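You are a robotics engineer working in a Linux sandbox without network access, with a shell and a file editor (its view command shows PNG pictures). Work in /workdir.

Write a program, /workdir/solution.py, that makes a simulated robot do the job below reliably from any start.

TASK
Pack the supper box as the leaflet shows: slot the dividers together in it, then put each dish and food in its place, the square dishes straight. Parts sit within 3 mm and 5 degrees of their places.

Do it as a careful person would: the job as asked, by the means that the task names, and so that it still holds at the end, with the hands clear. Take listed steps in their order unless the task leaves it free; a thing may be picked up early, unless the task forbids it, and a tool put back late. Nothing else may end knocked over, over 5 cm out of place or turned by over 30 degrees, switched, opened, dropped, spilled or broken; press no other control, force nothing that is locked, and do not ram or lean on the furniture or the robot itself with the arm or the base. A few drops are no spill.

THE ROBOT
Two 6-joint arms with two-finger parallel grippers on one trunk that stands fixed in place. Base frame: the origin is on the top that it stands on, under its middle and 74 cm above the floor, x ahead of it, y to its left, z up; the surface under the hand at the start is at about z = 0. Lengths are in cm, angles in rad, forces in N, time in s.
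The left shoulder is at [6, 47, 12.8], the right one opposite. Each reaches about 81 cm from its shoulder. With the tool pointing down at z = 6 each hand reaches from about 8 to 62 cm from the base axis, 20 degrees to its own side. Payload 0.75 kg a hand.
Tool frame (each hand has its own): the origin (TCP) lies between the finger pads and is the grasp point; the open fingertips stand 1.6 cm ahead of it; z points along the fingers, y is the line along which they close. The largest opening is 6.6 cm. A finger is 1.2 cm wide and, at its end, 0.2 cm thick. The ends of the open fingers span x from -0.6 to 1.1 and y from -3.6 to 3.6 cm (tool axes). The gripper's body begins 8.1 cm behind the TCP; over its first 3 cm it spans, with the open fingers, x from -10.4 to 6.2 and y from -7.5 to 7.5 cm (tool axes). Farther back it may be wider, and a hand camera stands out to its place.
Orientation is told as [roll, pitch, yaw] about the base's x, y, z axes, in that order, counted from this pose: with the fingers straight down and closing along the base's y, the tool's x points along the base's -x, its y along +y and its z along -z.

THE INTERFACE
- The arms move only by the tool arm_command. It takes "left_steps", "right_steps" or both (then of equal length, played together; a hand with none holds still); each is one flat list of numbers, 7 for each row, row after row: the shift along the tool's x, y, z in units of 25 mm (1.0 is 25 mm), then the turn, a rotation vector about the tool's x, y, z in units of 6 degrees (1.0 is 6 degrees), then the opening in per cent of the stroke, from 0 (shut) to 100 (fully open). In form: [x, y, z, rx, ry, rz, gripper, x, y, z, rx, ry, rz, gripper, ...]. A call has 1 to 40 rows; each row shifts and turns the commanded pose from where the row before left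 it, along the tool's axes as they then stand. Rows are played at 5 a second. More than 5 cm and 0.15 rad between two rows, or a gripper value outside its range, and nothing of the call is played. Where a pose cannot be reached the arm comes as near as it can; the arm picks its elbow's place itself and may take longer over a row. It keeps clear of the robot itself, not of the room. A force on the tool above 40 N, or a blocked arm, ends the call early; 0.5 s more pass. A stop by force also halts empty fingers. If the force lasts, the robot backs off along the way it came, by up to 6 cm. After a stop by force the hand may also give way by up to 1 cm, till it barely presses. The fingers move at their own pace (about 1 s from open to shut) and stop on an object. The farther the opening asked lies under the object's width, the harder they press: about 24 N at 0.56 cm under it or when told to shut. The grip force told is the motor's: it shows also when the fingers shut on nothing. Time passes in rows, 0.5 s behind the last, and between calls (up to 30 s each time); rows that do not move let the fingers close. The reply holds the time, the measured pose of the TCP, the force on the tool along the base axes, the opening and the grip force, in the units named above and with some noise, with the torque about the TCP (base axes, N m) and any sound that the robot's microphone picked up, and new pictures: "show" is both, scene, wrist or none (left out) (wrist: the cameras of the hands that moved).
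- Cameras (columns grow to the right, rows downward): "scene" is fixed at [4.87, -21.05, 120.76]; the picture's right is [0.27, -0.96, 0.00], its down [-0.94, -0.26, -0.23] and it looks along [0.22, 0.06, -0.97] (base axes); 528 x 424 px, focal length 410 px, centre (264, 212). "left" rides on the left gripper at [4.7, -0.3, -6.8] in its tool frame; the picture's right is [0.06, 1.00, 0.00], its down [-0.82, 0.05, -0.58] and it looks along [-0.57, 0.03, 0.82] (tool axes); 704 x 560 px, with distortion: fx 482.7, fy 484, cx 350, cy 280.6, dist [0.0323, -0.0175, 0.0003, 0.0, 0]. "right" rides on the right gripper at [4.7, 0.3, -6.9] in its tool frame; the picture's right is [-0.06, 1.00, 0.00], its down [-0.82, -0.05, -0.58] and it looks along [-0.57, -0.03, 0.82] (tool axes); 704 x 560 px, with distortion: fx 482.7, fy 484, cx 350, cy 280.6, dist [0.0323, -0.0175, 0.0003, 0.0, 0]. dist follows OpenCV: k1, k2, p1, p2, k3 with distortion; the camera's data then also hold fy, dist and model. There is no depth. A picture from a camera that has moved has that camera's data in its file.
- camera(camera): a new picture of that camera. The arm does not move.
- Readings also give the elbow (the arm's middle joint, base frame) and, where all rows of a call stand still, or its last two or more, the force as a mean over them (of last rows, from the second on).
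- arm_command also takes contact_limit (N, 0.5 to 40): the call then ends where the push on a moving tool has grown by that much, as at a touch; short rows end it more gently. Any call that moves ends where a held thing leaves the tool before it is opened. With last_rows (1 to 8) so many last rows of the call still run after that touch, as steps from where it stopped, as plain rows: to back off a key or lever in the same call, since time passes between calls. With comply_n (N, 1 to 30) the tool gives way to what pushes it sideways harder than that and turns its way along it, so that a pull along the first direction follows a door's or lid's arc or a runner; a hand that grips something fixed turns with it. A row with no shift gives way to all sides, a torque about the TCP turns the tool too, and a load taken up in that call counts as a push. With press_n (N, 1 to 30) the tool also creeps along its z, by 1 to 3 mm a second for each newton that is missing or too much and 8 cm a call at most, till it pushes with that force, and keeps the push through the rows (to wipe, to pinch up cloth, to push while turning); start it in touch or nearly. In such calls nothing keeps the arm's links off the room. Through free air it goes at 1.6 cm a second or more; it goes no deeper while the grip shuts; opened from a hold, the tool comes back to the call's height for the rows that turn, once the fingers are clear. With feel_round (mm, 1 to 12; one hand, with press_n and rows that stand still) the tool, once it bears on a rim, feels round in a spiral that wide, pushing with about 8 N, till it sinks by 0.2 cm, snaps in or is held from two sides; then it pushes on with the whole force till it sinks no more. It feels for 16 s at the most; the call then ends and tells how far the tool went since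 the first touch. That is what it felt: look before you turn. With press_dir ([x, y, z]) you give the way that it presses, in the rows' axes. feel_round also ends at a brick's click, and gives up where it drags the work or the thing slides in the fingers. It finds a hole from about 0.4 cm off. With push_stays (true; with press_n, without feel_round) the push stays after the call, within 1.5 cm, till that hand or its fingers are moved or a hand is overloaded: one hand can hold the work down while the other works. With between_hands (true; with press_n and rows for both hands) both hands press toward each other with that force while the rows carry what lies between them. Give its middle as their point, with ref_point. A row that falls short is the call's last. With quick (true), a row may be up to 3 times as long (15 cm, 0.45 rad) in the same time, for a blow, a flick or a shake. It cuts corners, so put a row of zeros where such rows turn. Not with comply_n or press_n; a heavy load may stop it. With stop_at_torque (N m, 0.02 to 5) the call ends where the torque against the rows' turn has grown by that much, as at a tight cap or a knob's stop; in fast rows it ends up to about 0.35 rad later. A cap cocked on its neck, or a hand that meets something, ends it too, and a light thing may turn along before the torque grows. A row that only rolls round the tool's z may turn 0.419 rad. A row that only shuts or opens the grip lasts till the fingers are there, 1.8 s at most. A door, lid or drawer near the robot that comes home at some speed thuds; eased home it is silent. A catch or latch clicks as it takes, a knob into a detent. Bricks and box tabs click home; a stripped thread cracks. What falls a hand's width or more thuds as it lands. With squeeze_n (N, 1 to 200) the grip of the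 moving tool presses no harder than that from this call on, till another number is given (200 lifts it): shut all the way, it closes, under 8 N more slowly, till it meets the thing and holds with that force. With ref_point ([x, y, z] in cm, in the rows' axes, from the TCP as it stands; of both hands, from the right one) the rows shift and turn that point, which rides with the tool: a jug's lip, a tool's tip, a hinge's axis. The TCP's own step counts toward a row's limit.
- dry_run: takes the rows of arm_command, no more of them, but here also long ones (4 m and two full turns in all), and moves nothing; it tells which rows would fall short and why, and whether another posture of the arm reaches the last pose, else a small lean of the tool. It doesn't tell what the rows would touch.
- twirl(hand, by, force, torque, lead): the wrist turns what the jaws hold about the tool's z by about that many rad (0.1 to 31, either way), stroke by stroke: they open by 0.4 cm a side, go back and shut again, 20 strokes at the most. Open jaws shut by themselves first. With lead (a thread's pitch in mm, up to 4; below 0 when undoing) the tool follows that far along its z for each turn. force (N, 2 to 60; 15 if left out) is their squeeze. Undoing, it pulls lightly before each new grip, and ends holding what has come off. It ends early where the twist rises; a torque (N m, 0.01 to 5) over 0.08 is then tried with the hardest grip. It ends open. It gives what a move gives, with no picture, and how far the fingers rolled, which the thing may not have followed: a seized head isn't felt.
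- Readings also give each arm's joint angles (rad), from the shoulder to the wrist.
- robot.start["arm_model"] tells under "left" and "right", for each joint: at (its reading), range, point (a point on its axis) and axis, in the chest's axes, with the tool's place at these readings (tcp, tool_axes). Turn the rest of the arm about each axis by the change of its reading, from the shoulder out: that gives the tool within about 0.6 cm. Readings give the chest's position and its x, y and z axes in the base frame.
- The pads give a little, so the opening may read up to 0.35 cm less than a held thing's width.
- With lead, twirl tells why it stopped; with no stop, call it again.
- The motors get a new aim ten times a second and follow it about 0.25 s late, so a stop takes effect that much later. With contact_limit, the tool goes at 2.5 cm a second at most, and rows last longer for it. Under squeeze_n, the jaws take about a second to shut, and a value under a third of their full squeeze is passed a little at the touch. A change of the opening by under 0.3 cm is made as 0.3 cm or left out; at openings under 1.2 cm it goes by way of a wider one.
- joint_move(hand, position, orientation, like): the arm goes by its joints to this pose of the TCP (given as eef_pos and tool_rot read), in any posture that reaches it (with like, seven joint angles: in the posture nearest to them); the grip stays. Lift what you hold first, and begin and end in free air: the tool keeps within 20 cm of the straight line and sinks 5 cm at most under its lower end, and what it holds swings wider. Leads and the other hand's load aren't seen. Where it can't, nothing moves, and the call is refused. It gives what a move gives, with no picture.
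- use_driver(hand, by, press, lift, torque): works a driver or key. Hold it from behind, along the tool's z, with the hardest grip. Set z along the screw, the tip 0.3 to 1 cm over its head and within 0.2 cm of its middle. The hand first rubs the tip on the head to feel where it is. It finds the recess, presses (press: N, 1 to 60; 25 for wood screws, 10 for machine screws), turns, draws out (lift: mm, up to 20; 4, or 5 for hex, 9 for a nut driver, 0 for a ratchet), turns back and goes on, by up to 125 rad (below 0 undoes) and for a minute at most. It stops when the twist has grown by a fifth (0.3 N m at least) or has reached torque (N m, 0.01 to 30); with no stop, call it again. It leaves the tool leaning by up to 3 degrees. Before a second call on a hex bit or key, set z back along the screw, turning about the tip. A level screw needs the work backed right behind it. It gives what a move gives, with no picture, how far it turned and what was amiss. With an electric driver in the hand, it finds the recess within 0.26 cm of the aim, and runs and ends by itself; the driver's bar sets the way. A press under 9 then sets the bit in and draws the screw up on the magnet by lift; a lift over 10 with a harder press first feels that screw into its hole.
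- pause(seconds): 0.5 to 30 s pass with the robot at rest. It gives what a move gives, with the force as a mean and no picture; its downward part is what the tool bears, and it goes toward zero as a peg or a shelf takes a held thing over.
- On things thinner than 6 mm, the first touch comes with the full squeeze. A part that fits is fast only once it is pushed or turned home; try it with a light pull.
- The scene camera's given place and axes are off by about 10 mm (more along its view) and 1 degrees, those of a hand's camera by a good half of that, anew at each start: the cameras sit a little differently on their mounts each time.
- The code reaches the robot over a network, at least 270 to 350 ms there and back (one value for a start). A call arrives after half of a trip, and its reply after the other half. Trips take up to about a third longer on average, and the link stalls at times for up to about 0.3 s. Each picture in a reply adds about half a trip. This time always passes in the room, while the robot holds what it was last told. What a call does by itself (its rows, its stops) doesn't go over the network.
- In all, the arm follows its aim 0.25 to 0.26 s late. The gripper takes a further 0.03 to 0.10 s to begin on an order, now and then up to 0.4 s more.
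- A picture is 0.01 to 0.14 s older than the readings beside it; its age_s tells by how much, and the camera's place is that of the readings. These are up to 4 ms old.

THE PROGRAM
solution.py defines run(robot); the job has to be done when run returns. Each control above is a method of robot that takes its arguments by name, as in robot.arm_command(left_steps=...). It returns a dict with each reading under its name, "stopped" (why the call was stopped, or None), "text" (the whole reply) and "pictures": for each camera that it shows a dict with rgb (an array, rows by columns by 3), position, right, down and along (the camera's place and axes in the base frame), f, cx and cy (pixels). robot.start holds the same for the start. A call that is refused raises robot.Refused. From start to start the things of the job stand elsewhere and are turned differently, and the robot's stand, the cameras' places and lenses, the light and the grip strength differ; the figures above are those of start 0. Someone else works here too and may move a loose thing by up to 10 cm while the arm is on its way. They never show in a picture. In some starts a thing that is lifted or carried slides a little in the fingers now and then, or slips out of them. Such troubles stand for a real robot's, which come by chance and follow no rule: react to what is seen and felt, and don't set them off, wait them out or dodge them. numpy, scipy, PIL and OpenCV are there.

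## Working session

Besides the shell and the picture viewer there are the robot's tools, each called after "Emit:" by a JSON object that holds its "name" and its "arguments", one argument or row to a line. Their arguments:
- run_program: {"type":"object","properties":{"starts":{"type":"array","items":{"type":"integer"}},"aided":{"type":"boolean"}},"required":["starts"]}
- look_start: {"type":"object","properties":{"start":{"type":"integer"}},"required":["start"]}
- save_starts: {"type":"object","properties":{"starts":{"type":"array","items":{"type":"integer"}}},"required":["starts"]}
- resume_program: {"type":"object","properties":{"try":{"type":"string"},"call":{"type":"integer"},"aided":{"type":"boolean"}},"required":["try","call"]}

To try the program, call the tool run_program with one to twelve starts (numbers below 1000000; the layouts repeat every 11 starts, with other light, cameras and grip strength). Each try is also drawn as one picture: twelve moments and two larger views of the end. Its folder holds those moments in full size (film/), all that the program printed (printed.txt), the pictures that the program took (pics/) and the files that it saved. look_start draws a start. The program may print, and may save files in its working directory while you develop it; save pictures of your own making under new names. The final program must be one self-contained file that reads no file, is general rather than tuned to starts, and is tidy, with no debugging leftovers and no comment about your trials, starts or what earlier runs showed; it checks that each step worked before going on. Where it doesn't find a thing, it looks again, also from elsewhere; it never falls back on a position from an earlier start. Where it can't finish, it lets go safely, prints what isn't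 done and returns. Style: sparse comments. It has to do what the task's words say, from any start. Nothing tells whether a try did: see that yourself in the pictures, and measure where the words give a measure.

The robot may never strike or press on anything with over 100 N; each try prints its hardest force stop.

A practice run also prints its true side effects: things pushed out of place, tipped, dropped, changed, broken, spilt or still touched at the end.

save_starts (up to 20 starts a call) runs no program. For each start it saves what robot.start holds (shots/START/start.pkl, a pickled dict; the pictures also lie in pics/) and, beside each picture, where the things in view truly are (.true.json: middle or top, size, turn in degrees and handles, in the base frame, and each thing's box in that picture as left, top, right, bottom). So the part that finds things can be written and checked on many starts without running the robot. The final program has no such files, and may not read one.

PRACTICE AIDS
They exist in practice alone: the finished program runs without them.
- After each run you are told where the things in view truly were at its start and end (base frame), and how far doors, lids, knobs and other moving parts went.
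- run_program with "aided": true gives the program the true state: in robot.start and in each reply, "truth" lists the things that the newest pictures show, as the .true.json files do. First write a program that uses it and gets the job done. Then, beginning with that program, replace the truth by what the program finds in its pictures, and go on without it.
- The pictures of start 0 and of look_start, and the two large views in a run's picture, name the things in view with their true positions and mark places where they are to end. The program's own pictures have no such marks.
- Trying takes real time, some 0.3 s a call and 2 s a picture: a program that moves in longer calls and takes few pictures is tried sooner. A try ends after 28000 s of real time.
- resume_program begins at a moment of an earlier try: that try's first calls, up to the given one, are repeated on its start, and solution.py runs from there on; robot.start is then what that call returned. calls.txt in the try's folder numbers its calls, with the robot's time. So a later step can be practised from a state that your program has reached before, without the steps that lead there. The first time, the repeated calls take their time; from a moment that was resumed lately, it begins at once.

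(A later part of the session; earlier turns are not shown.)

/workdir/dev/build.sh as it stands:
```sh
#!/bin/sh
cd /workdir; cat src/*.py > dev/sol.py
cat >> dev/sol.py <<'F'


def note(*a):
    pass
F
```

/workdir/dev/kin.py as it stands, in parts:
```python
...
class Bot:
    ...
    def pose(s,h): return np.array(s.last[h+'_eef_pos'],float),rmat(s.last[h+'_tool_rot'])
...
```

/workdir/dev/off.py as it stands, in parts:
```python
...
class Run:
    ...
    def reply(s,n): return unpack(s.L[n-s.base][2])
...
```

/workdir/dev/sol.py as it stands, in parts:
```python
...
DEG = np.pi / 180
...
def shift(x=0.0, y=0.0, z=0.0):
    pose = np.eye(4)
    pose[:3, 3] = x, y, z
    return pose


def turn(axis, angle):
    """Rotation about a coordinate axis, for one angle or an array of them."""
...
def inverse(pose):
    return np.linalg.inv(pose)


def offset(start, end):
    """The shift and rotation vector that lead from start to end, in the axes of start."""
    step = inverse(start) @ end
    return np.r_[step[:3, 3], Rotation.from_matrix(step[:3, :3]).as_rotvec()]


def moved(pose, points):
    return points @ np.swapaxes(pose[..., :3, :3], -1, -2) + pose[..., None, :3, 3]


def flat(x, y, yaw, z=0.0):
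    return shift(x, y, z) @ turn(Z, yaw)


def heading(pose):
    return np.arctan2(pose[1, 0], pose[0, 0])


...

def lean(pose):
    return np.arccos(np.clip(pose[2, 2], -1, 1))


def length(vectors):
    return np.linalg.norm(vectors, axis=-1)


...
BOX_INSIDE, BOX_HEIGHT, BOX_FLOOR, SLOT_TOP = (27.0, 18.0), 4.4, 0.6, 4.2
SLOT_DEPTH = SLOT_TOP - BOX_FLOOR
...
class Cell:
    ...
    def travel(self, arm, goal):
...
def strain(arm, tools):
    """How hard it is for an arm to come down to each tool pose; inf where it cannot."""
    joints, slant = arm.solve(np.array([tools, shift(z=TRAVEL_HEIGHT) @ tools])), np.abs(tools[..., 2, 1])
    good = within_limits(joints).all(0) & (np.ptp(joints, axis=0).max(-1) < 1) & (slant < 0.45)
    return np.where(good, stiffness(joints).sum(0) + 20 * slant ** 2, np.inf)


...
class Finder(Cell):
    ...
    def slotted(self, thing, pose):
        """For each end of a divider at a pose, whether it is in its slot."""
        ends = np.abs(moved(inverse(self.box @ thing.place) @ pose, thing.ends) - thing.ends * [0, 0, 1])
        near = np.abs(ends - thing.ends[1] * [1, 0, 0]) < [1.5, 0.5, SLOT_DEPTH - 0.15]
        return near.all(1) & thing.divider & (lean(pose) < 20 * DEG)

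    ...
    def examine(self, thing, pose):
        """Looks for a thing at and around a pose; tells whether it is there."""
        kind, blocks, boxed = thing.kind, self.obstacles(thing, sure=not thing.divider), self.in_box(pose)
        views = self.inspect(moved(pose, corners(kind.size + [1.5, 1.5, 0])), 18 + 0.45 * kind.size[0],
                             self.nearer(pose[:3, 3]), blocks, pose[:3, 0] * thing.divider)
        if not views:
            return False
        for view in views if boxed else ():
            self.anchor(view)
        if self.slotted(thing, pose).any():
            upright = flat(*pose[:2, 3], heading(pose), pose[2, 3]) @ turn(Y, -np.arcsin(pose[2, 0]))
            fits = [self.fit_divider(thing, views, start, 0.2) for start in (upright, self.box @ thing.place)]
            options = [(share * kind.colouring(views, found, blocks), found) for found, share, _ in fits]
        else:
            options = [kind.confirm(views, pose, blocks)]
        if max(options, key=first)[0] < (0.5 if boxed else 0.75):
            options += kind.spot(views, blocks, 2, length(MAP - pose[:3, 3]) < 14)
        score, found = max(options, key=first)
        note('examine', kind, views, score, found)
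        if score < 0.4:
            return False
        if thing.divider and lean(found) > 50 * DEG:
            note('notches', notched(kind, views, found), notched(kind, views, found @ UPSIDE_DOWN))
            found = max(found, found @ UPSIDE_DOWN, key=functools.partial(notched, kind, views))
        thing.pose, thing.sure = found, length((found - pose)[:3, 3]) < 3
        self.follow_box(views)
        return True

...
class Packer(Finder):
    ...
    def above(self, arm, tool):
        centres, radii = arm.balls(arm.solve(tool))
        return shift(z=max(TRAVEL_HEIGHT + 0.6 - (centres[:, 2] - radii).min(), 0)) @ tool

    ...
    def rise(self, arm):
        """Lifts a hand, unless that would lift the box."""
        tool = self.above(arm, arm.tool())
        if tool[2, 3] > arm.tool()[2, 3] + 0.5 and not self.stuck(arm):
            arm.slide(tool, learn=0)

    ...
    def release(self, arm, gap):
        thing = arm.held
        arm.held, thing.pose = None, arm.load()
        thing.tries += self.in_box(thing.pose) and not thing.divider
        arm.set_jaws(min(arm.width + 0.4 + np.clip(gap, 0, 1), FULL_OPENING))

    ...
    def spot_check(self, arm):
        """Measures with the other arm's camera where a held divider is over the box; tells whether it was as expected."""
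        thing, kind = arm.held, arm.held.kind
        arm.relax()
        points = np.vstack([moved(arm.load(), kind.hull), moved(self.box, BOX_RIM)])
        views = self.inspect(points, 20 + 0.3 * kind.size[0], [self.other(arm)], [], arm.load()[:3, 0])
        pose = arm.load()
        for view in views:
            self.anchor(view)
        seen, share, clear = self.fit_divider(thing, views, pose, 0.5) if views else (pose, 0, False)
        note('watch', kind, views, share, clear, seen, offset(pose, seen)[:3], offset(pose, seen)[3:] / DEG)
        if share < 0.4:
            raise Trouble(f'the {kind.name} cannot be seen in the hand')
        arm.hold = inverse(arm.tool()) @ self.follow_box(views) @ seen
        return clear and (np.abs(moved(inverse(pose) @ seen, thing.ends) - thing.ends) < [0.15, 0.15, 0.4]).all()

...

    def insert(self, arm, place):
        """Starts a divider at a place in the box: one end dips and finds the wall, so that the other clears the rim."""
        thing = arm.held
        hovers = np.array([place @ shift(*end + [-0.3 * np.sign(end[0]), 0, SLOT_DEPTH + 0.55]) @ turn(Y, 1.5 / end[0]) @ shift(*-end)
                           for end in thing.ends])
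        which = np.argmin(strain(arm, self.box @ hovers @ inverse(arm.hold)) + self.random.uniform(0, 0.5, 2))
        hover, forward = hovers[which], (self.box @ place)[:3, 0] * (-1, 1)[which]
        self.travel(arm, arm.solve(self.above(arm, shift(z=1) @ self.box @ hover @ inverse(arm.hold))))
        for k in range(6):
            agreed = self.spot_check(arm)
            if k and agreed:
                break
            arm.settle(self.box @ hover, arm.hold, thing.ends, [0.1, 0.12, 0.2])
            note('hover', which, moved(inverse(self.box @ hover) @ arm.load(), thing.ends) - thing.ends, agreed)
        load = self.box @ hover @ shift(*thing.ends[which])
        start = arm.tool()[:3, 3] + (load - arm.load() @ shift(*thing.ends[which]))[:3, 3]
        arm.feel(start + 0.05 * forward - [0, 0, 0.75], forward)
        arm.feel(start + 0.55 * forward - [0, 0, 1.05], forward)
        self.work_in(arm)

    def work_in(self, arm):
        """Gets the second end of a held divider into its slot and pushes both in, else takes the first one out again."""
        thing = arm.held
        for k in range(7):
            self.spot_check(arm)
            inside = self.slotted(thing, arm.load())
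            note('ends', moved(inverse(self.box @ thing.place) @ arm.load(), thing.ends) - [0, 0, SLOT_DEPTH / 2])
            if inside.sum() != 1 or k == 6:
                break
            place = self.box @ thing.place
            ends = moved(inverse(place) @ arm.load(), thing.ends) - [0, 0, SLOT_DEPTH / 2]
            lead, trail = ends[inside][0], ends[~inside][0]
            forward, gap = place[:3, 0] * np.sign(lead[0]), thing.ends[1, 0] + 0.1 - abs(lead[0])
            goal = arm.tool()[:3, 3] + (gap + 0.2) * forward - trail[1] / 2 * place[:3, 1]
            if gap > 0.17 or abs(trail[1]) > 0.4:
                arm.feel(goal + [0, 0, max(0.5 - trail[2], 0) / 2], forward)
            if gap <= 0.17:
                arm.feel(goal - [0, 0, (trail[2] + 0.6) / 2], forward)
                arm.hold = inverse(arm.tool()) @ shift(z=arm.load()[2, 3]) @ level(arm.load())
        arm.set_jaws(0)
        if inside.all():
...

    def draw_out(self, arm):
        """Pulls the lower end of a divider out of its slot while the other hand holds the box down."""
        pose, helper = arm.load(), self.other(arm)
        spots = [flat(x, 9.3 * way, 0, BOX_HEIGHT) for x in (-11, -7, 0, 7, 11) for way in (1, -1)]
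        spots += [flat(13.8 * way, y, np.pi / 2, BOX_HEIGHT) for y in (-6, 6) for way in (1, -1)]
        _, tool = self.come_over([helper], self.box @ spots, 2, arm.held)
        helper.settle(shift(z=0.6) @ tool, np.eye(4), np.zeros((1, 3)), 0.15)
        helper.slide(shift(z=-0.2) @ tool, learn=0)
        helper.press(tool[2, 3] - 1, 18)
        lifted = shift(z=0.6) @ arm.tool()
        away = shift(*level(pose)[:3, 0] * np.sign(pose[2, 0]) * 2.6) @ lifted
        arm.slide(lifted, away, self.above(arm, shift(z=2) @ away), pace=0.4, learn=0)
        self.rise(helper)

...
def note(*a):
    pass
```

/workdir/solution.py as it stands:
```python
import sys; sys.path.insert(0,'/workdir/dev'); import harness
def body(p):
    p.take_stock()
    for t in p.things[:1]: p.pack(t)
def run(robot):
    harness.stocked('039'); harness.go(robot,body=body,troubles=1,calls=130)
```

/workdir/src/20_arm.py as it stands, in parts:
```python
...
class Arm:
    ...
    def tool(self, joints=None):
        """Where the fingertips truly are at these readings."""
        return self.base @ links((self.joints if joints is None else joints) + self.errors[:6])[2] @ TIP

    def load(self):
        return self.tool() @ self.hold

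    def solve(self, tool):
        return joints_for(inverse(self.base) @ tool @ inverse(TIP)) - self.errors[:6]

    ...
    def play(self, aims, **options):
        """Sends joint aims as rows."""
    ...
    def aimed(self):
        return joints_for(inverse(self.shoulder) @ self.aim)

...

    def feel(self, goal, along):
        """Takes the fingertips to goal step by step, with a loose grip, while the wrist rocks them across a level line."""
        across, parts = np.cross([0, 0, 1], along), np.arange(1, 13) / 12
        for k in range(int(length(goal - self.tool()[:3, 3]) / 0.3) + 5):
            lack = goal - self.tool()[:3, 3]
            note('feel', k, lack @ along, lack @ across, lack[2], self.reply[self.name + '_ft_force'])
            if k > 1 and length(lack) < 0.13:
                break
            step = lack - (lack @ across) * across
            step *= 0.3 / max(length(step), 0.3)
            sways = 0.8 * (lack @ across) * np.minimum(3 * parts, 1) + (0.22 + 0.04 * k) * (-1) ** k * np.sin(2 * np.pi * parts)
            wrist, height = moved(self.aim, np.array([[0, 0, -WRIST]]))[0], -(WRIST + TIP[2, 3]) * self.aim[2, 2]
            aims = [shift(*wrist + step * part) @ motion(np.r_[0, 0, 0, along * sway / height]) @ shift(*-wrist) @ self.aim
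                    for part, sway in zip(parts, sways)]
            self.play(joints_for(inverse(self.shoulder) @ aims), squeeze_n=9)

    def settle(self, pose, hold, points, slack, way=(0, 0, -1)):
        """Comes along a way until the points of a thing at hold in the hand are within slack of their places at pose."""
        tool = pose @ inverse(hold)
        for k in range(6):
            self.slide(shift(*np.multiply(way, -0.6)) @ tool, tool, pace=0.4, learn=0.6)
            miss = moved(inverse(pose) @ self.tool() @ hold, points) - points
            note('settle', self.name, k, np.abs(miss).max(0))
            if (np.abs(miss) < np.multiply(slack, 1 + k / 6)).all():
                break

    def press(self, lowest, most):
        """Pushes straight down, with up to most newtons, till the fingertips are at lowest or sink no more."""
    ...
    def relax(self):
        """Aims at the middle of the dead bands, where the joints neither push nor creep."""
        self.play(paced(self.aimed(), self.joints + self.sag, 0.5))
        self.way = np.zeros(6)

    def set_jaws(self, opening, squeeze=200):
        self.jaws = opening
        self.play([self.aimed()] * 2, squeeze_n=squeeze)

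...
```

```bash
cd /workdir; for s in 55 58 61 65; do echo "== $s"; grep -E " (ends|PRINT|hover|over|take|find_box) " runs/040_start$s/log.txt | head -24 | awk '{$2="";$3="";print}' | cut -c1-140; done; echo; awk '$1>=60 && $1<=125' runs/040_start65/log.txt | grep -v " feel " | awk '{$2="";$3="";print}' | cut -c1-150 | head -40
```

```text
== 55
10   take long divider 0.72 1.00 <43.09 18.28 2.39 y-98.5 t0.2> [ 0.02 0.05 0. 0.01 -0. 0. ] TRUE d[-0.01 -0.13 0.01] y-0.3 t0
26   hover 0 [[ 0.08 0.04 0.12] [ 0.08 -0.05 0.13]] False
51   ends [[ 13.43 -0.03 -0.27] [-13.16 0.06 3.06]]
67   ends [[ 13.51 -0.03 -0.63] [-13.28 -0.37 -0.2 ]]
90   take long divider 0.96 1.00 <39.24 -18.34 5.39 y113.3 t4.0> [-0.01 0.04 -0.01 -0.02 0. -0. ] TRUE d[ 4.38 0.08 -0.19] y0.4 t3
109   find_box 0.32 [ 2.29 0.68 0. 0. 0. -0.01]
109   find_box 0.32 [ 2.28 0.65 0. -0. -0. -0.01]
113   find_box 0.47 [ 2.24 0.75 0. -0. 0. -0.01]
113   find_box 0.25 [ 2.6 2.66 0. 0. -0. -0.18]
113   PRINT Packing the long divider: the box was not found again.
126   find_box 0.96 [ 2.47 0.25 0. 0. -0. 0.01]
126   PRINT Packing the long divider: the box was not where it had been.
== 58
10   take long divider 0.70 1.00 <52.14 16.55 2.47 y-96.0 t1.0> [ 0. 0.07 -0. -0. -0. -0. ] TRUE d[ 0.06 0.03 -0.07] y0.1 t0
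26   hover 0 [[ 0.11 0.04 -0.03] [ 0.11 0.02 0.04]] False
33   hover 0 [[ 0.06 -0.11 -0.01] [ 0.06 -0.05 -0.01]] False
41   hover 0 [[-0.02 0.02 -0.09] [-0.02 0.05 -0.12]] False
65   ends [[ 13.64 0.11 1.6 ] [-13.16 0.14 1.94]]
79   hover 0 [[ 0.01 0.09 -0.1 ] [ 0.01 -0.03 -0.13]] True
86   hover 0 [[ 0.06 -0.01 -0.08] [ 0.06 -0.03 -0.02]] False
93   hover 0 [[ 0.04 -0.08 0.04] [ 0.04 -0.04 0.02]] False
120   ends [[ 12.96 -0.01 -0.56] [-13.5 0.45 3.63]]
132   ends [[ 13.11 0.15 -0.56] [-13.29 -0.02 4. ]]
143   ends [[ 13.42 0.11 -0.67] [-13.05 0.32 3.52]]
159   ends [[ 14.18 -0.35 -0.85] [-12.61 -0.09 -0.06]]
170   ends [[ 13.1 0.3 -0.42] [-13.65 0.28 1.16]]
179   ends [[ 13.37 -0.03 -0.55] [-13.41 0.38 0.25]]
190   ends [[ 13.35 -0.03 -0.57] [-13.44 0.32 0.24]]
191   over 0.38 right 0.00 <34.08 -25.28 4.40 y-104.4 t180.0>
== 61
10   take long divider 0.91 1.00 <51.78 21.58 2.37 y-79.6 t4.2> [ 0.01 0.01 -0. 0.01 0. 0. ] TRUE d[0.11 0.02 0.03] y-0.4 t0
25   hover 0 [[-0.08 0.08 0.06] [-0.08 0.14 0.05]] True
47   ends [[ 13.32 -0.07 -0.33] [-13.22 -0.57 3.37]]
59   ends [[ 13.34 -0.07 -0.4 ] [-13.05 -0.45 4.27]]
83   ends [[ 13.74 -0.02 -0.32] [-13.05 -0.79 0.11]]
98   ends [[ 13.53 -0. -0.4 ] [-13.27 0.01 -0.4 ]]
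110   over 0.18 right 5.00 <34.37 -1.98 4.20 y7.8 t175.0>
== 65
10   take long divider 0.58 1.00 <43.59 16.41 2.51 y-105.3 t0.9> [ 0. -0.02 0.05 -0. 0. -0.01] TRUE d[-0.09 0.21 -0.11] y-0.1 t0
24   hover 0 [[ 0.01 0.09 -0.07] [ 0.01 0.04 -0.17]] False
31   hover 0 [[-0.04 0.01 -0.13] [-0.04 -0.06 -0.1 ]] False
37   hover 0 [[-0.07 0.01 0.01] [-0.07 -0. -0.08]] False
44   hover 0 [[ 0.09 0.08 0.04] [ 0.09 -0.01 -0. ]] False
51   hover 0 [[-0.03 -0.03 -0.01] [-0.03 -0.06 0.04]] False
58   hover 0 [[-0.01 -0.03 0.01] [-0.01 0.11 -0.06]] False
76   ends [[ 13.25 0.06 -0.55] [-13.27 0.56 3.3 ]]
87   ends [[ 13.04 0.05 -0.77] [-13.25 0.85 4.33]]
99   ends [[ 12.97 0.02 -0.57] [-13.18 0.34 5.27]]
111   ends [[ 13.2 -0.01 -0.65] [-12.69 0.22 6.27]]
122   ends [[ 13.22 -0.01 -0.77] [-12.39 0.12 7.12]]
137   take long divider 0.29 1.00 <19.88 7.67 24.71 y-114.9 t10.3> [-0.01 -0.62 0.02 0. 0.01 0.02] TRUE d[-6.08 6.22 0.09] y-18.8 t30
137   PRINT Packing the long divider: the long divider was not where it had been.

76   anchor 0.95 200 [0.31 0.14 0.06] [-0.02 -0.07 0.65]
76   anchor 0.87 172 [0.23 0.23 0.03] [ 0.21 -0.04 0.63]
76   watch long divider 0.77 True <31.51 -14.78 7.36 y-33.5 t8.4> [ 0.25 0.25 -0. ] [-0.01 -2.37 -1.43] TRUE d[0.41 0.01 0.04] y0.1 t9
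76   ends [[ 13.25 0.06 -0.55] [-13.27 0.56 3.3 ]]
87   anchor 0.95 221 [-0.02 0.36 0.01] [-0.02 0.01 1.46]
87   anchor 0.97 223 [-0.09 0.33 0.03] [ 0.02 -0.01 1.4 ]
87   watch long divider 0.95 True <31.18 -14.83 7.74 y-33.5 t11.9> [ 0.17 0.37 -0.1 ] [-0.24 -2.26 -1.54] TRUE d[ 0.21 -0.06 0.16] y-0.3 t12
87   ends [[ 13.04 0.05 -0.77] [-13.25 0.85 4.33]]
99   anchor 0.98 184 [0.33 0.01 0.04] [-0.02 -0.19 0.09]
99   anchor 0.96 83 [ 0.37 0.05 -0.02] [0.09 0.02 0.11]
99   watch long divider 0.82 True <31.16 -14.87 8.30 y-31.0 t14.0> [0.61 0.04 0.06] [ 0.09 -1.52 -0.15] TRUE d[-0.03 -0.08 0. ] y-0.3 t14
99   ends [[ 12.97 0.02 -0.57] [-13.18 0.34 5.27]]
111   anchor 0.97 205 [-0.05 0.32 0.05] [ 0.15 -0.06 1.19]
111   anchor 0.94 119 [-0. 0.38 -0.01] [ 0.04 -0.06 1.25]
111   watch long divider 0.98 True <30.56 -14.35 8.73 y-30.8 t17.5> [0.07 0.31 0.09] [-0.11 -1.8 -1.32] TRUE d[ 0.03 0.01 -0.03] y0.5 t18
111   ends [[ 13.2 -0.01 -0.65] [-12.69 0.22 6.27]]
122   anchor 0.98 243 [-0.16 0.31 0.02] [ 0.02 -0.02 1.3 ]
122   anchor 0.99 146 [-0.13 0.35 -0.05] [ 0.04 -0.18 1.33]
122   watch long divider 0.85 True <30.28 -14.44 9.06 y-29.3 t21.1> [-0.02 0.43 0.12] [-0.28 -1.4 -1.85] TRUE d[ 0.03 -0.14 0.04] y0.3 t20
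122   ends [[ 13.22 -0.01 -0.77] [-12.39 0.12 7.12]]
124   step long divider
124   deliver long divider left inf -1.00
124   meeting 7.69 4.77 [20.71 6.44 23.8 ] 6.88
```

```bash
cd /workdir; cat > w/e26.py <<'F'
import sys; sys.path.insert(0,'/workdir/dev'); from ed import *
cut('20','    def feel(','    def settle(','''    def feel(self, pose, hold, sway):
        """Takes a frame at hold in the hand to pose step by step, with a loose grip, while rocking it by sway.

        The shoulder, which sticks most, is left out, and the hand may lean a little instead."""
        def steer(step, free):
            weights = np.array([1, 1, 1, 3, 3, 12])
            return np.linalg.pinv((slopes * weights).T * free) @ (step * weights)

        parts = np.arange(1, 15)[:, None] / 14
        steps = int(length((pose - self.tool() @ hold)[:3, 3]) / 0.25) + 2
        for k in range(steps + 4):
            frame = self.tool() @ hold
            lack = offset(frame, pose)
            note('feel', k, lack[:3], lack[3:] / DEG, self.reply[self.name + '_ft_force'])
            if k and length(lack[:3]) < 0.15:
                break
            slopes = np.array([offset(frame, tool @ hold) for tool in self.tool(self.joints + 1e-4 * np.eye(6))]) * 1e4
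            step = steer(lack * min(0.7, 0.3 / length(lack[:3])), [1, 0, 1, 1, 1, 1])
            rock = steer(sway, [1, 0, 0, 1, 1, 1]) * (-1) ** k * (1 + 0.25 * max(k - steps + 1, 0))
            self.play(self.aimed() + parts * step + np.sin(3 * np.pi * parts) * np.sqrt(1 - parts) * rock, squeeze_n=9)

''')
sub('80','''        thing, kind = arm.held, arm.held.kind
        arm.relax()
''','''        thing, kind = arm.held, arm.held.kind
''')
cut('80','    def insert(','    def draw_out(','''    def insert(self, arm, place):
        """Starts a divider at a place in the box: one end dips and finds the wall, so that the other clears the rim."""
        thing = arm.held
        mouths = [place @ shift(*end + [-0.3 * np.sign(end[0]), 0, SLOT_DEPTH]) for end in thing.ends]
        hovers = np.array([mouth @ shift(z=0.55) @ turn(Y, 1.5 / end[0]) @ shift(*-end) for mouth, end in zip(mouths, thing.ends)])
        costs = strain(arm, self.box @ hovers @ inverse(arm.hold))
        which = np.argmin(costs + 0.05 * length((self.box @ mouths - arm.shoulder)[:, :2, 3]))
        hover, end = hovers[which], thing.ends[which]
        self.travel(arm, arm.solve(self.above(arm, shift(z=1) @ self.box @ hover @ inverse(arm.hold))))
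        for k in range(5):
            arm.relax()
            if (self.spot_check(arm) and k) or k == 4:
                break
            arm.settle(self.box @ hover, arm.hold, thing.ends, [0.12, 0.15, 0.2])
            note('hover', which, moved(inverse(self.box @ hover) @ arm.load(), thing.ends) - thing.ends)
        corner = inverse(arm.tool()) @ righted(arm.load() @ shift(*end))
        for onward, depth in ((0, 0.35), (0.5, 0.7)):
            arm.feel(self.box @ mouths[which] @ shift(onward * np.sign(end[0]), 0, -depth), corner, [0, 0.33, 0, 0, 0, 0])
        self.work_in(arm)

    def work_in(self, arm):
        """Gets the second end of a held divider into its slot and pushes both in, else takes the first one out again."""
        thing = arm.held
        for k in range(5):
            self.spot_check(arm)
            inside, place = self.slotted(thing, arm.load()), self.box @ thing.place
            note('ends', moved(inverse(place) @ arm.load(), thing.ends) - [0, 0, SLOT_DEPTH / 2])
            if inside.sum() != 1 or k == 4:
                break
            if k:
                arm.relax()
            place = place @ turn(Z, np.pi * (place[:3, 0] @ arm.load()[:3, 0] < 0))
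            end, middle = thing.ends[inside][0], inverse(arm.tool()) @ righted(arm.load())
            depth = SLOT_TOP - moved(arm.load(), end[None])[0, 2]
            for other in (0.6, -0.7):
                goal = place @ shift(0.35 * np.sign(end[0]), 0, SLOT_DEPTH + (other - depth) / 2)
                arm.feel(goal, middle, np.array([0, 1, 0, 0, 0, -1 / end[0]]) * 0.33 * (other < 0))
            arm.hold = inverse(arm.tool()) @ righted(arm.load())
        arm.set_jaws(0)
        if inside.all():
            arm.press(arm.tool()[2, 3] - (arm.load() - thing.drop @ thing.place)[2, 3] + 0.2, 22)
            arm.relax()
            self.release(arm, 1)
        elif inside.any():
            self.draw_out(arm)
        self.rise(arm)

''')
sub('10','def lean(pose):','''def righted(pose):
    return flat(*pose[:2, 3], heading(pose), pose[2, 3])


def lean(pose):''')
sub('70','upright = flat(*pose[:2, 3], heading(pose), pose[2, 3]) @ turn','upright = righted(pose) @ turn')
sub('70','< [1.5, 0.5, SLOT_DEPTH - 0.15]','< [1.5, 0.33, SLOT_DEPTH - 0.15]')
F
python3 w/e26.py; sh dev/build.sh; python3 -c "
import sys; sys.path.insert(0,'/workdir/dev'); import sol"; sed -i 's/calls=130/calls=100/' solution.py
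```

```text
(no output)
```

Emit:
{"name": "run_program", "arguments": {
  "starts": [55,58,62,65],
  "aided": true
}}

```text
start 55: the program ran to its end; ended at 313 s after 103 calls; force stops 0; side effects: sb long is still touched; picture: runs/041_start55/film.png
truly, at the start (base frame, cm): lacquer supper box middle [37.7, -15.2, 2.2], turned -67.0 degrees; long divider middle [43.3, 18.2, 2.4], turned -99.0 degrees; short divider middle [34.5, 19.6, 2.4], turned -99.0 degrees; short divider middle [38.9, 18.9, 2.4], turned -99.0 degrees; little blue bowl middle [11.2, 3.5, 1.3], turned -157.0 degrees; square white dish middle [3.3, 16.6, 0.9], turned 41.0 degrees; square green dish middle [17.5, 17.6, 0.9], turned -172.0 degrees; simmered radish round middle [49.9, -35.9, 1.6], turned -104.0 degrees; grilled salmon piece middle [47.9, -42.1, 1.2], turned 10.0 degrees; rolled omelette slice middle [29.3, -63.6, 1.2], turned 1.0 degrees; moulded rice cake middle [20.5, -58.0, 1.9], turned 84.0 degrees; lidded soy pot middle [35.1, -45.0, 3.7], turned 158.0 degrees; pink bean sweet middle [42.5, -61.2, 1.6], turned -164.0 degrees; divider rack middle [38.9, 18.9, 0.8], turned -99.0 degrees; food board middle [32.4, -46.0, 0.6], turned -90.0 degrees; leaflet middle [65.6, -13.1, 13.3], turned -90.0 degrees
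truly, at the end (base frame, cm): lacquer supper box middle [36.8, -16.2, 2.2], turned -63.0 degrees; long divider middle [34.9, -14.4, 12.0], turned -67.0 degrees; short divider middle [34.5, 19.6, 2.4], turned -99.0 degrees; short divider middle [38.9, 18.9, 2.4], turned -99.0 degrees; little blue bowl middle [11.2, 3.5, 1.3], turned -157.0 degrees; square white dish middle [3.3, 16.6, 0.9], turned 41.0 degrees; square green dish middle [17.5, 17.6, 0.9], turned -172.0 degrees; simmered radish round middle [49.9, -35.9, 1.6], turned -104.0 degrees; grilled salmon piece middle [47.9, -42.1, 1.2], turned 10.0 degrees; rolled omelette slice middle [29.3, -63.6, 1.2], turned 1.0 degrees; moulded rice cake middle [20.5, -58.0, 1.9], turned 84.0 degrees; lidded soy pot middle [35.1, -45.0, 3.7], turned 158.0 degrees; pink bean sweet middle [42.5, -61.2, 1.6], turned -164.0 degrees; leaflet middle [65.6, -13.1, 13.3], turned -90.0 degrees; food board middle [32.4, -46.0, 0.6], turned -90.0 degrees; divider rack middle [38.9, 18.9, 0.8], turned -99.0 degrees
Packing the long divider: the left arm was stopped (out of reach).

start 58: the program ran to its end; ended at 274 s after 109 calls; force stops 0; side effects: none; picture: runs/041_start58/film.png
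truly, at the start (base frame, cm): lacquer supper box middle [26.9, -14.2, 2.2], turned 161.0 degrees; long divider middle [52.1, 16.0, 2.4], turned -96.0 degrees; short divider middle [43.2, 17.0, 2.4], turned -96.0 degrees; short divider middle [47.6, 16.5, 2.4], turned -96.0 degrees; little blue bowl middle [50.7, -5.7, 1.3], turned -124.0 degrees; square white dish middle [14.9, 10.7, 0.9], turned 180.0 degrees; square green dish middle [21.4, 32.7, 0.9], turned -134.0 degrees; simmered radish round middle [58.8, -54.8, 1.7], turned -72.0 degrees; grilled salmon piece middle [36.2, -46.2, 2.4], turned -37.0 degrees; rolled omelette slice middle [47.4, -63.1, 1.2], turned 33.0 degrees; moulded rice cake middle [24.6, -35.6, 1.9], turned 7.0 degrees; lidded soy pot middle [52.6, -33.9, 1.9], turned -73.0 degrees; pink bean sweet middle [48.5, -50.8, 2.8], turned 169.0 degrees; pickled plums jar middle [73.9, 44.0, 4.3], turned -78.0 degrees; food board middle [43.5, -49.1, 0.6], turned -71.0 degrees; rice seasoning jar middle [72.7, 35.0, 4.8], turned -96.0 degrees
truly, at the end (base frame, cm): lacquer supper box middle [25.7, -14.4, 2.2], turned 160.0 degrees; long divider middle [25.8, -14.4, 2.4], turned -20.0 degrees; short divider middle [43.2, 17.0, 2.4], turned -96.0 degrees; short divider middle [47.6, 16.5, 2.4], turned -96.0 degrees; little blue bowl middle [50.7, -5.7, 1.3], turned -124.0 degrees; square white dish middle [14.9, 10.7, 0.9], turned 180.0 degrees; square green dish middle [21.4, 32.7, 0.9], turned -134.0 degrees; simmered radish round middle [58.8, -54.8, 1.7], turned -72.0 degrees; grilled salmon piece middle [36.2, -46.2, 2.4], turned -37.0 degrees; rolled omelette slice middle [47.4, -63.1, 1.2], turned 33.0 degrees; moulded rice cake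 middle [24.6, -35.6, 1.9], turned 7.0 degrees; lidded soy pot middle [52.6, -33.9, 1.9], turned -73.0 degrees; pink bean sweet middle [48.5, -50.8, 2.8], turned 169.0 degrees; divider rack middle [47.6, 16.5, 0.8], turned -96.0 degrees; food board middle [43.5, -49.1, 0.6], turned -71.0 degrees
Packing the long divider: the box was not where it had been.

start 62: the program ran to its end; ended at 400 s after 137 calls; force stops 0; side effects: sb long is still touched; picture: runs/041_start62/film.png
truly, at the start (base frame, cm): lacquer supper box middle [27.9, -10.2, 2.2], turned 74.0 degrees; long divider middle [50.3, 25.3, 2.4], turned -87.0 degrees; short divider middle [41.3, 24.8, 2.4], turned -87.0 degrees; short divider middle [45.8, 25.0, 2.4], turned -87.0 degrees; little blue bowl middle [50.1, -12.8, 1.3], turned -24.0 degrees; square white dish middle [67.9, 17.5, 0.9], turned 19.0 degrees; square green dish middle [14.1, 22.5, 0.9], turned 81.0 degrees; simmered radish round middle [26.1, -32.9, 1.6], turned -70.0 degrees; grilled salmon piece middle [54.5, -28.5, 1.2], turned 172.0 degrees; rolled omelette slice middle [33.8, -52.1, 2.4], turned 4.0 degrees; moulded rice cake middle [25.0, -51.9, 1.9], turned 127.0 degrees; lidded soy pot middle [51.4, -45.7, 2.5], turned -42.0 degrees; pink bean sweet middle [49.1, -36.5, 1.6], turned 12.0 degrees; food board middle [37.4, -41.0, 0.6], turned -90.0 degrees; divider rack middle [45.8, 25.0, 0.8], turned -87.0 degrees; leaflet middle [68.1, -11.1, 13.3], turned -89.0 degrees
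truly, at the end (base frame, cm): lacquer supper box middle [28.7, -8.4, 2.2], turned 72.0 degrees; long divider middle [27.8, -10.9, 10.6], turned -107.0 degrees; short divider middle [41.3, 24.8, 2.4], turned -87.0 degrees; short divider middle [45.8, 25.0, 2.4], turned -87.0 degrees; little blue bowl middle [50.1, -12.8, 1.3], turned -24.0 degrees; square white dish middle [67.9, 17.5, 0.9], turned 19.0 degrees; square green dish middle [14.1, 22.5, 0.9], turned 81.0 degrees; simmered radish round middle [26.1, -32.9, 1.6], turned -70.0 degrees; grilled salmon piece middle [54.5, -28.5, 1.2], turned 172.0 degrees; rolled omelette slice middle [33.8, -52.1, 2.4], turned 4.0 degrees; moulded rice cake middle [25.0, -51.9, 1.9], turned 127.0 degrees; lidded soy pot middle [51.4, -45.7, 2.5], turned -42.0 degrees; pink bean sweet middle [49.1, -36.5, 1.6], turned 12.0 degrees; food board middle [37.4, -41.0, 0.6], turned -90.0 degrees; leaflet middle [68.1, -11.1, 13.3], turned -89.0 degrees; divider rack middle [45.8, 25.0, 0.8], turned -87.0 degrees

start 65: the program ran to its end; ended at 341 s after 114 calls; force stops 0; side effects: sb long is still touched; picture: runs/041_start65/film.png
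truly, at the start (base frame, cm): lacquer supper box middle [31.5, -14.6, 2.2], turned -32.0 degrees; long divider middle [43.3, 16.6, 2.4], turned -105.0 degrees; short divider middle [34.6, 18.9, 2.4], turned -105.0 degrees; short divider middle [38.9, 17.8, 2.4], turned -105.0 degrees; little blue bowl middle [20.8, 6.9, 1.3], turned 92.0 degrees; square white dish middle [14.1, 25.8, 0.9], turned 133.0 degrees; square green dish middle [61.6, 13.2, 0.9], turned 110.0 degrees; simmered radish round middle [53.8, -39.3, 1.6], turned 3.0 degrees; grilled salmon piece middle [53.1, -19.1, 1.2], turned 175.0 degrees; rolled omelette slice middle [24.3, -34.1, 1.2], turned 177.0 degrees; moulded rice cake middle [29.8, -49.8, 3.1], turned -72.0 degrees; lidded soy pot middle [37.6, -45.6, 3.7], turned -126.0 degrees; pink bean sweet middle [23.8, -41.0, 1.6], turned -24.0 degrees; food board middle [38.0, -47.0, 0.6], turned -90.0 degrees; divider rack middle [38.9, 17.8, 0.8], turned -105.0 degrees; leaflet middle [67.9, -17.6, 13.3], turned -87.0 degrees
truly, at the end (base frame, cm): lacquer supper box middle [30.3, -13.0, 5.4], turned -30.0 degrees; long divider middle [30.0, -13.4, 8.7], turned -32.0 degrees; short divider middle [34.5, 18.9, 2.4], turned -105.0 degrees; short divider middle [38.9, 17.8, 2.4], turned -105.0 degrees; little blue bowl middle [20.8, 6.9, 1.3], turned 92.0 degrees; square white dish middle [14.1, 25.8, 0.9], turned 133.0 degrees; square green dish middle [61.6, 13.2, 0.9], turned 110.0 degrees; simmered radish round middle [53.8, -39.3, 1.6], turned 3.0 degrees; grilled salmon piece middle [53.1, -19.1, 1.2], turned 175.0 degrees; rolled omelette slice middle [24.3, -34.1, 1.2], turned 177.0 degrees; moulded rice cake middle [29.8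, -49.8, 3.1], turned -72.0 degrees; lidded soy pot middle [37.6, -45.6, 3.7], turned -126.0 degrees; pink bean sweet middle [23.8, -41.0, 1.6], turned -24.0 degrees; food board middle [38.0, -47.0, 0.6], turned -90.0 degrees; divider rack middle [38.9, 17.8, 0.8], turned -105.0 degrees; leaflet middle [67.9, -17.6, 13.3], turned -87.0 degrees
```

```bash
cd /workdir; for s in 55 62 65; do echo "== $s"; grep -E " (feel|ends|PRINT|hover|over) " runs/041_start$s/log.txt | head -48 | awk '{$2="";$3="";print}' | cut -c1-100; done; echo == 58;  grep -E " (ends|PRINT|hover|over) " runs/041_start58/log.txt | cut -c1-100
```

```text
== 55
25   hover 0 [[ 0.09 -0.01 0.19] [ 0.09 -0.07 0.22]]
30   feel 0 [-0.18 0.07 -1.34] [-0. 0. 0.08] 0.80 -1.10 -1.60
31   feel 1 [-0.21 0.04 -1.25] [0.02 0.17 0.26] 1.40 -2.50 0.50
32   feel 2 [-0.09 -0.05 -0.85] [0.1 0.17 0.07] 1.40 -1.70 -0.20
33   feel 3 [-0.12 0.04 -0.74] [0.03 0.29 0.28] 0.40 0.70 -0.30
34   feel 4 [-0.11 -0.02 -0.07] [-0.13 0.87 0.13] 3.50 -7.30 1.30
34   feel 0 [-0.62 -0.03 -0.41] [-0.13 0.87 0.13] 3.50 -7.30 1.30
35   feel 1 [-0.5 0.1 -0.24] [-0.3 0.7 -0.13] 3.60 -7.90 0.60
36   feel 2 [-0.08 0.1 -0.12] [-0.19 -0.39 0.05] 1.90 -4.30 0.40
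37   feel 3 [ 0. 0.08 -0.11] [ 0.11 -0.63 -0.06] 1.80 -2.20 -1.40
41   ends [[ 13.03 -0.08 -0.3 ] [-13.67 -0.01 2.01]]
41   feel 0 [-0.51 -0.05 -0.7 ] [0. 0. 0.15] 0.40 -0.70 -0.20
42   feel 1 [-0.36 -0.04 -0.38] [ 0.04 -0.17 0.2 ] 2.80 -3.40 -0.70
43   feel 2 [-0.16 -0.08 -0.19] [ 0.2 -0.87 -0.18] 2.50 -4.60 -1.20
44   feel 3 [-0.09 0.04 -0.15] [ 0.25 -1.21 0.4 ] 2.10 -4.80 -0.80
45   feel 4 [-0.06 -0.03 -0.15] [ 0.27 -1.27 0.02] 3.10 -6.00 0.10
46   feel 5 [ 0.03 -0.06 -0.07] [ 0.27 -1.27 0.03] 3.30 -6.90 0.50
46   feel 0 [ 0.04 -0.06 -0.72] [ 0.27 -1.27 0.03] 3.30 -6.90 0.50
47   feel 1 [ 0.09 -0.08 -0.45] [ 0.08 -0.87 -0.31] 1.10 -5.50 0.00
48   feel 2 [ 0.09 -0.07 -0.43] [0.02 0.01 0.12] 0.80 -1.90 4.60
49   feel 3 [ 0.02 0.04 -0.4 ] [-0.29 1.1 0.02] 1.60 -5.00 4.30
50   feel 4 [ 0.02 0.04 -0.29] [-0.16 1.74 0.14] 0.50 -0.40 4.90
51   feel 5 [-0.03 -0. -0.26] [-0.42 2.15 -0. ] 1.80 -3.20 1.30
52   feel 6 [-0.04 -0.15 -0.2 ] [-0.32 2.55 -0.19] 3.60 -4.60 5.90
53   feel 7 [ 0. -0.04 -0.13] [-0.57 2.67 -0.04] 4.00 -6.50 6.70
57   ends [[ 13.06 -0.05 -0.58] [-13.72 -0.03 0.21]]
58   feel 0 [-0.56 0.09 0.08] [-0. -0. 0.5] 3.10 -7.50 -1.30
59   feel 1 [-0.14 -0.05 0.2 ] [ 0.29 -1.75 -0.18] 0.30 -3.20 -1.90
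60   feel 2 [ 0.08 -0.08 0.19] [ 0.5 -2.97 -0.3 ] 0.70 -2.50 -0.90
61   feel 3 [ 0.12 -0.11 0.15] [ 0.31 -3.13 -0.12] -2.00 2.90 -2.20
62   feel 4 [-0.12 -0.11 -0.12] [ 0.27 -2.26 0.17] -0.80 0.50 -0.50
63   feel 5 [-0.14 -0.15 -0.13] [ 0.21 -2.03 0.02] 1.00 -1.30 -0.40
64   feel 6 [ 0. -0.12 -0.04] [ 0.34 -2.5 0.08] 1.40 -1.60 -0.60
64   feel 0 [ 0.03 -0.12 -0.69] [ 0.34 -2.5 0.08] 1.40 -1.60 -0.60
65   feel 1 [-0.01 -0. -0.53] [ 0.15 -1.86 0.24] 1.50 -3.20 0.50
66   feel 2 [-0.06 0.13 -0.44] [ 0.09 -0.7 0.13] 2.50 -3.40 3.30
67   feel 3 [-0.04 0.02 -0.61] [ 0.24 0.27 -0.24] 1.20 -1.10 4.20
68   feel 4 [-0.09 0.08 -0.66] [-0.03 1.11 0.29] -0.20 -0.80 7.90
69   feel 5 [-0.16 -0.01 -0.71] [-0.31 2.2 -0.26] 2.50 -2.40 7.90
70   feel 6 [-0.18 0.1 -0.72] [-0.46 2.75 0.29] 0.70 -0.40 8.60
71   feel 7 [-0.2 -0.05 -0.69] [-0.41 3.19 -0.34] 1.40 -2.00 7.70
76   ends [[ 12.84 -0.16 -1.55] [-13.77 0.55 1.49]]
77   feel 0 [-0.48 0.32 -0.63] [-0. 0. 2.16] 4.00 -6.20 -1.20
78   feel 1 [-0.32 -0.12 -0.56] [ 0.2 -0.35 0.47] 2.70 -4.40 0.00
79   feel 2 [-0.26 -0.08 -0.57] [ 0.2 -0.09 0.79] 4.50 -7.30 1.40
80   feel 3 [-0.11 -0.27 -0.62] [ 0.22 0.28 -0.12] 5.80 -6.70 2.60
81   feel 4 [-0.09 -0.12 -0.77] [-0.17 0.98 0.43] 4.60 -6.10 5.10
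82   feel 5 [-0.02 -0.08 -0.94] [-0.36 2.06 0.59] 4.60 -3.50 7.50
== 62
26   hover 0 [[-0.1 0.13 -0.17] [-0.1 0.03 -0.18]]
32   hover 0 [[0.11 0.01 0. ] [0.11 0.01 0.03]]
39   hover 0 [[ 0.02 -0.13 0.13] [ 0.02 -0.04 0.12]]
44   feel 0 [-0.21 0.02 -1.12] [-0. 0. -0.25] 0.10 -0.90 -1.20
45   feel 1 [-0.17 -0.07 -0.96] [-0.08 0.26 -0.03] 1.60 -3.30 -0.30
46   feel 2 [ 0.01 0.08 -0.51] [-0.08 -0.14 -0.2 ] -0.60 0.20 -0.50
47   feel 3 [-0.14 -0.14 -0.39] [-0.52 0.7 -0.08] 0.80 -1.40 0.10
48   feel 4 [ 0.05 -0.1 -0.16] [-0.42 0.42 -0.01] 1.20 -3.50 -1.50
49   feel 5 [0.04 0.1 0.03] [-0.47 0.19 0.07] 1.40 -2.20 -0.30
49   feel 0 [-0.46 0.09 -0.32] [-0.47 0.19 0.07] 1.40 -2.20 -0.30
50   feel 1 [-0.45 0.14 -0.19] [-0.46 0.21 0.31] 0.00 0.30 -0.80
51   feel 2 [-0.43 0.14 -0.15] [-0.28 0.45 0.34] 0.10 -3.00 -0.80
52   feel 3 [-0.29 0.24 -0.12] [-0.05 0.04 0.57] -0.50 -2.20 0.30
53   feel 4 [-0.17 0.01 -0.07] [-0.05 0.44 -0.18] -1.30 -2.40 -0.70
54   feel 5 [-0.13 0.05 -0.05] [-0.05 0.22 0.11] 1.30 -6.90 1.30
55   feel 6 [0.14 0.22 0.01] [ 0.17 -0.49 -0.07] -0.40 -1.50 -0.70
56   feel 7 [ 0.16 -0. 0.04] [ 0.04 -0.07 -0.11] -0.30 -1.90 -0.70
61   ends [[ 13.48 0.02 -0.25] [-13.2 -0.34 2.29]]
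61   feel 0 [-0.04 -0.15 -0.84] [ 0. -0. -0.78] -0.90 -0.90 -1.10
62   feel 1 [-0.01 -0.31 -0.85] [-0.13 0.42 -0.88] -2.50 2.20 0.70
63   feel 2 [-0.07 -0.26 -0.56] [-0.34 0.74 -0.65] -0.40 -3.20 0.90
64   feel 3 [-0.11 0.01 -0.32] [-0.66 0.36 -0.03] 1.20 -3.90 1.30
65   feel 4 [-0.11 0.08 -0.18] [-0.97 0.38 0.08] -1.20 -0.10 0.00
66   feel 5 [-0.14 0.27 0.05] [-0.86 0.59 0.44] 0.60 -6.60 0.70
67   feel 6 [-0.12 0.26 0.1 ] [-0.87 0.58 0.27] -0.70 -1.70 -1.00
68   feel 7 [-0.07 0.29 0.08] [-0.73 0.52 0.32] -2.10 -2.50 -1.70
69   feel 8 [-0. 0.1 0.03] [-0.83 0.38 -0.28] -0.30 -3.50 -1.00
69   feel 0 [-0.01 0.09 -0.62] [-0.83 0.38 -0.28] -0.30 -3.50 -1.00
70   feel 1 [ 0.04 -0.13 -0.38] [-1.19 0.68 -0.73] 1.50 -5.20 2.00
71   feel 2 [ 0.05 -0.17 -0.37] [-1.42 1.32 -0.24] -0.80 -2.90 0.60
72   feel 3 [ 0.03 -0.14 -0.28] [-1.95 1.42 -0.14] -0.10 -3.00 3.00
73   feel 4 [ 0.02 0.03 -0.24] [-2.31 1.4 0.27] 0.40 -4.50 0.40
74   feel 5 [ 0.05 0.03 -0.13] [-2.26 1.55 -0.28] -2.30 -0.70 1.30
78   ends [[ 13.37 0.09 -0.5 ] [-13.43 -0.08 -0.09]]
79   feel 0 [-0.36 0.03 0.36] [ 0. -0. -0.43] 0.90 -3.70 -2.10
80   feel 1 [-0.07 0.2 0.36] [ 0.68 -0.96 0.13] -1.50 1.80 -3.10
81   feel 2 [-0.02 0.2 0.31] [ 0.68 -1.02 0.13] -0.20 -0.10 -5.00
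82   feel 3 [-0.07 0.08 0.03] [ 0.77 -0.87 -0.03] -0.60 1.90 -5.50
82   feel 0 [-0.06 0.09 -0.62] [ 0.77 -0.87 -0.03] -0.60 1.90 -5.50
83   feel 1 [-0.22 -0.08 -0.83] [ 0.49 -0.02 0.14] 0.60 -0.90 -5.20
84   feel 2 [-0.03 0.01 -0.36] [ 0.32 -0.09 0.35] 0.30 -1.70 -4.80
85   feel 3 [-0.05 -0.22 -0.35] [ 0.2 0.31 -0.39] 1.60 -1.60 -1.00
86   feel 4 [-0.05 -0.23 -0.34] [-0.19 0.46 -0.31] 1.90 -4.00 -2.10
87   feel 5 [-0.02 -0.1 -0.31] [-0.19 0.46 -0.42] 1.20 -1.50 2.90
88   feel 6 [-0.04 -0.07 -0.29] [-0.91 0.34 0.04] 1.30 -1.20 -0.10
89   feel 7 [-0.09 -0.03 -0.25] [-0.81 0.62 -0.29] 0.50 -0.60 0.10
94   ends [[ 13.36 0.19 -0.78] [-13.43 0.03 -0.14]]
95   feel 0 [-0.34 0.12 0.4 ] [ 0. -0. -0.43] -0.70 -1.10 -3.40
== 65
27   hover 0 [[-0.04 0.03 0. ] [-0.04 -0.05 0.03]]
32   feel 0 [-0.05 -0.03 -1.35] [-0. 0. 0.16] -0.40 -0.10 -0.90
33   feel 1 [-0.05 -0.05 -0.99] [0.26 0.14 0.33] 0.50 -4.90 0.00
34   feel 2 [-0.08 0.02 -0.9 ] [ 0.6 0.34 -0.05] 1.10 -5.00 -1.00
35   feel 3 [ 0.07 -0.11 -0.38] [0.44 0.31 0.12] 0.30 -1.40 -0.70
36   feel 4 [-0.09 0.03 -0.3 ] [ 0.9 0.99 -0.22] 1.90 -3.40 -0.20
37   feel 5 [ 0.02 -0.12 0.02] [ 0.73 0.79 -0.15] 0.00 -1.40 -1.70
37   feel 0 [-0.49 -0.12 -0.33] [ 0.73 0.79 -0.15] 0.00 -1.40 -1.70
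38   feel 1 [-0.5 -0.16 -0.27] [ 0.8 0.91 -0.24] 0.60 1.90 -1.60
39   feel 2 [-0.52 -0.17 -0.17] [ 0.78 1.08 -0.07] 3.00 -7.20 1.50
40   feel 3 [-0.38 -0.37 -0.16] [ 0.43 0.36 -0.3 ] 1.80 -0.10 0.10
41   feel 4 [-0.22 -0.21 -0. ] [ 0.4 0.63 -0.41] 3.20 -3.50 -0.10
42   feel 5 [-0.13 -0.2 -0.07] [ 0.32 0.62 -0.15] 2.40 1.40 -1.20
43   feel 6 [-0.04 -0.01 -0.05] [0.43 0.75 0.43] 3.50 -5.30 0.80
47   ends [[ 12.99 0.02 -0.63] [-13.63 0.24 2.51]]
47   feel 0 [-0.46 0.11 -0.94] [0. 0. 0.48] 1.20 1.40 0.40
48   feel 1 [-0.46 0.09 -0.93] [0.07 0.06 0.51] 2.60 -2.80 1.00
49   feel 2 [-0.46 0.14 -0.93] [0.13 0.18 0.48] 2.30 -1.70 1.10
50   feel 3 [-0.42 0.03 -0.56] [0.23 0.3 0.19] 3.20 -4.40 1.40
51   feel 4 [-0.42 -0.01 -0.51] [0.24 0.3 0.19] 3.90 -2.40 1.30
52   feel 5 [-0.28 -0.08 -0.3 ] [ 0.17 0.16 -0.18] 3.30 -3.00 1.30
53   feel 6 [ 0.22 0.08 -0.01] [-0.56 -0.05 -0.17] 2.10 1.40 0.70
54   feel 7 [0.25 0.18 0. ] [-0.4 -0.03 -0.01] 3.40 1.40 0.80
55   feel 8 [0.24 0.31 0.04] [-0.31 -0.18 0.36] 1.60 2.00 1.20
56   feel 9 [0.24 0.37 0.08] [-0.3 -0.18 0.53] -0.10 2.00 0.50
57   feel 0 [ 0.23 0.31 -0.45] [-0.06 -0.55 0.51] 0.70 3.70 1.00
58   feel 1 [ 0.16 0.51 -0.44] [0.44 0.19 0.5 ] -0.40 1.50 0.30
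59   feel 2 [ 0.13 0.53 -0.41] [0.23 0.28 0.69] 1.20 0.30 1.90
60   feel 3 [ 0.08 0.43 -0.34] [0.32 0.8 0.57] -0.90 -0.60 6.20
61   feel 4 [ 0.07 0.26 -0.3 ] [0.58 0.32 0.26] -1.80 -0.30 4.20
62   feel 5 [ 0.01 0.05 -0.18] [ 0.96 0.36 -0.36] -0.20 2.20 4.00
63   feel 6 [-0.05 -0.05 -0.14] [0.63 0.49 0.17] -1.60 2.00 4.90
64   feel 7 [-0.08 -0.24 -0.03] [ 1.21 0.28 -0.68] -0.80 -1.10 5.90
69   ends [[ 13.36 -0.03 -0.49] [-13.43 -0.37 0.2 ]]
70   feel 0 [-0.48 0.16 -0.18] [-0. 0. -0.55] -0.30 4.70 0.50
71   feel 1 [-0.47 -0.06 -0.09] [-0.8 -0.15 -0.52] 0.50 0.30 0.30
72   feel 2 [-0.14 -0.03 0.08] [-1.58 -0.86 -0.35] 0.30 -1.10 -0.10
73   feel 3 [-0.09 -0.07 0.18] [-1.64 -0.99 -0.37] 0.60 -2.30 -0.60
74   feel 4 [ 0.15 -0.03 0.22] [-2.25 -1.21 -0.29] 0.00 -0.60 0.50
75   feel 5 [ 0.15 -0.03 0.18] [-2.25 -1.21 -0.29] -0.10 1.50 -2.00
76   feel 6 [0.17 0.01 0.16] [-2.31 -1.44 -0.2 ] 0.20 1.40 -1.10
77   feel 7 [ 0.04 0.14 -0.13] [-2. -1.01 -0.11] 0.90 0.20 0.50
78   feel 0 [-0.06 0.08 -0.79] [-1.89 -0.88 -0.05] 1.40 -3.10 0.30
79   feel 1 [-0.07 0. -0.45] [-1.62 -0.86 0.01] 0.00 -2.30 0.50
80   feel 2 [-0.11 0.13 -0.27] [-1.24 -0.3 0.57] 0.80 -1.60 -0.20
81   feel 3 [-0.09 0.01 -0.24] [-1. -0.13 -0.17] 0.80 -1.80 3.80
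82   feel 4 [-0.1 0.02 -0.23] [-0.8 -0.16 0.04] 0.10 0.70 3.30
83   feel 5 [-0.12 -0.16 -0.24] [-0.59 -0.26 -0.72] 1.20 -2.70 1.50
== 58
24 t62 r36 hover 0 [[-0.03 0.1 0.04] [-0.03 0.09 -0.03]]
45 t125 r79 ends [[ 13.46 -0.09 -0.46] [-13.25 -0.2 1.74]]
67 t194 r132 PRINT Packing the long divider: the box was not where it had been.
72 t204 r141 ends [[ 13.56 -0.12 -0.53] [-13.24 -0.16 -0.4 ]]
86 t235 r158 over 0.02 right 0.00 <22.82 -12.92 4.20 y-109.2 t180.0>
```

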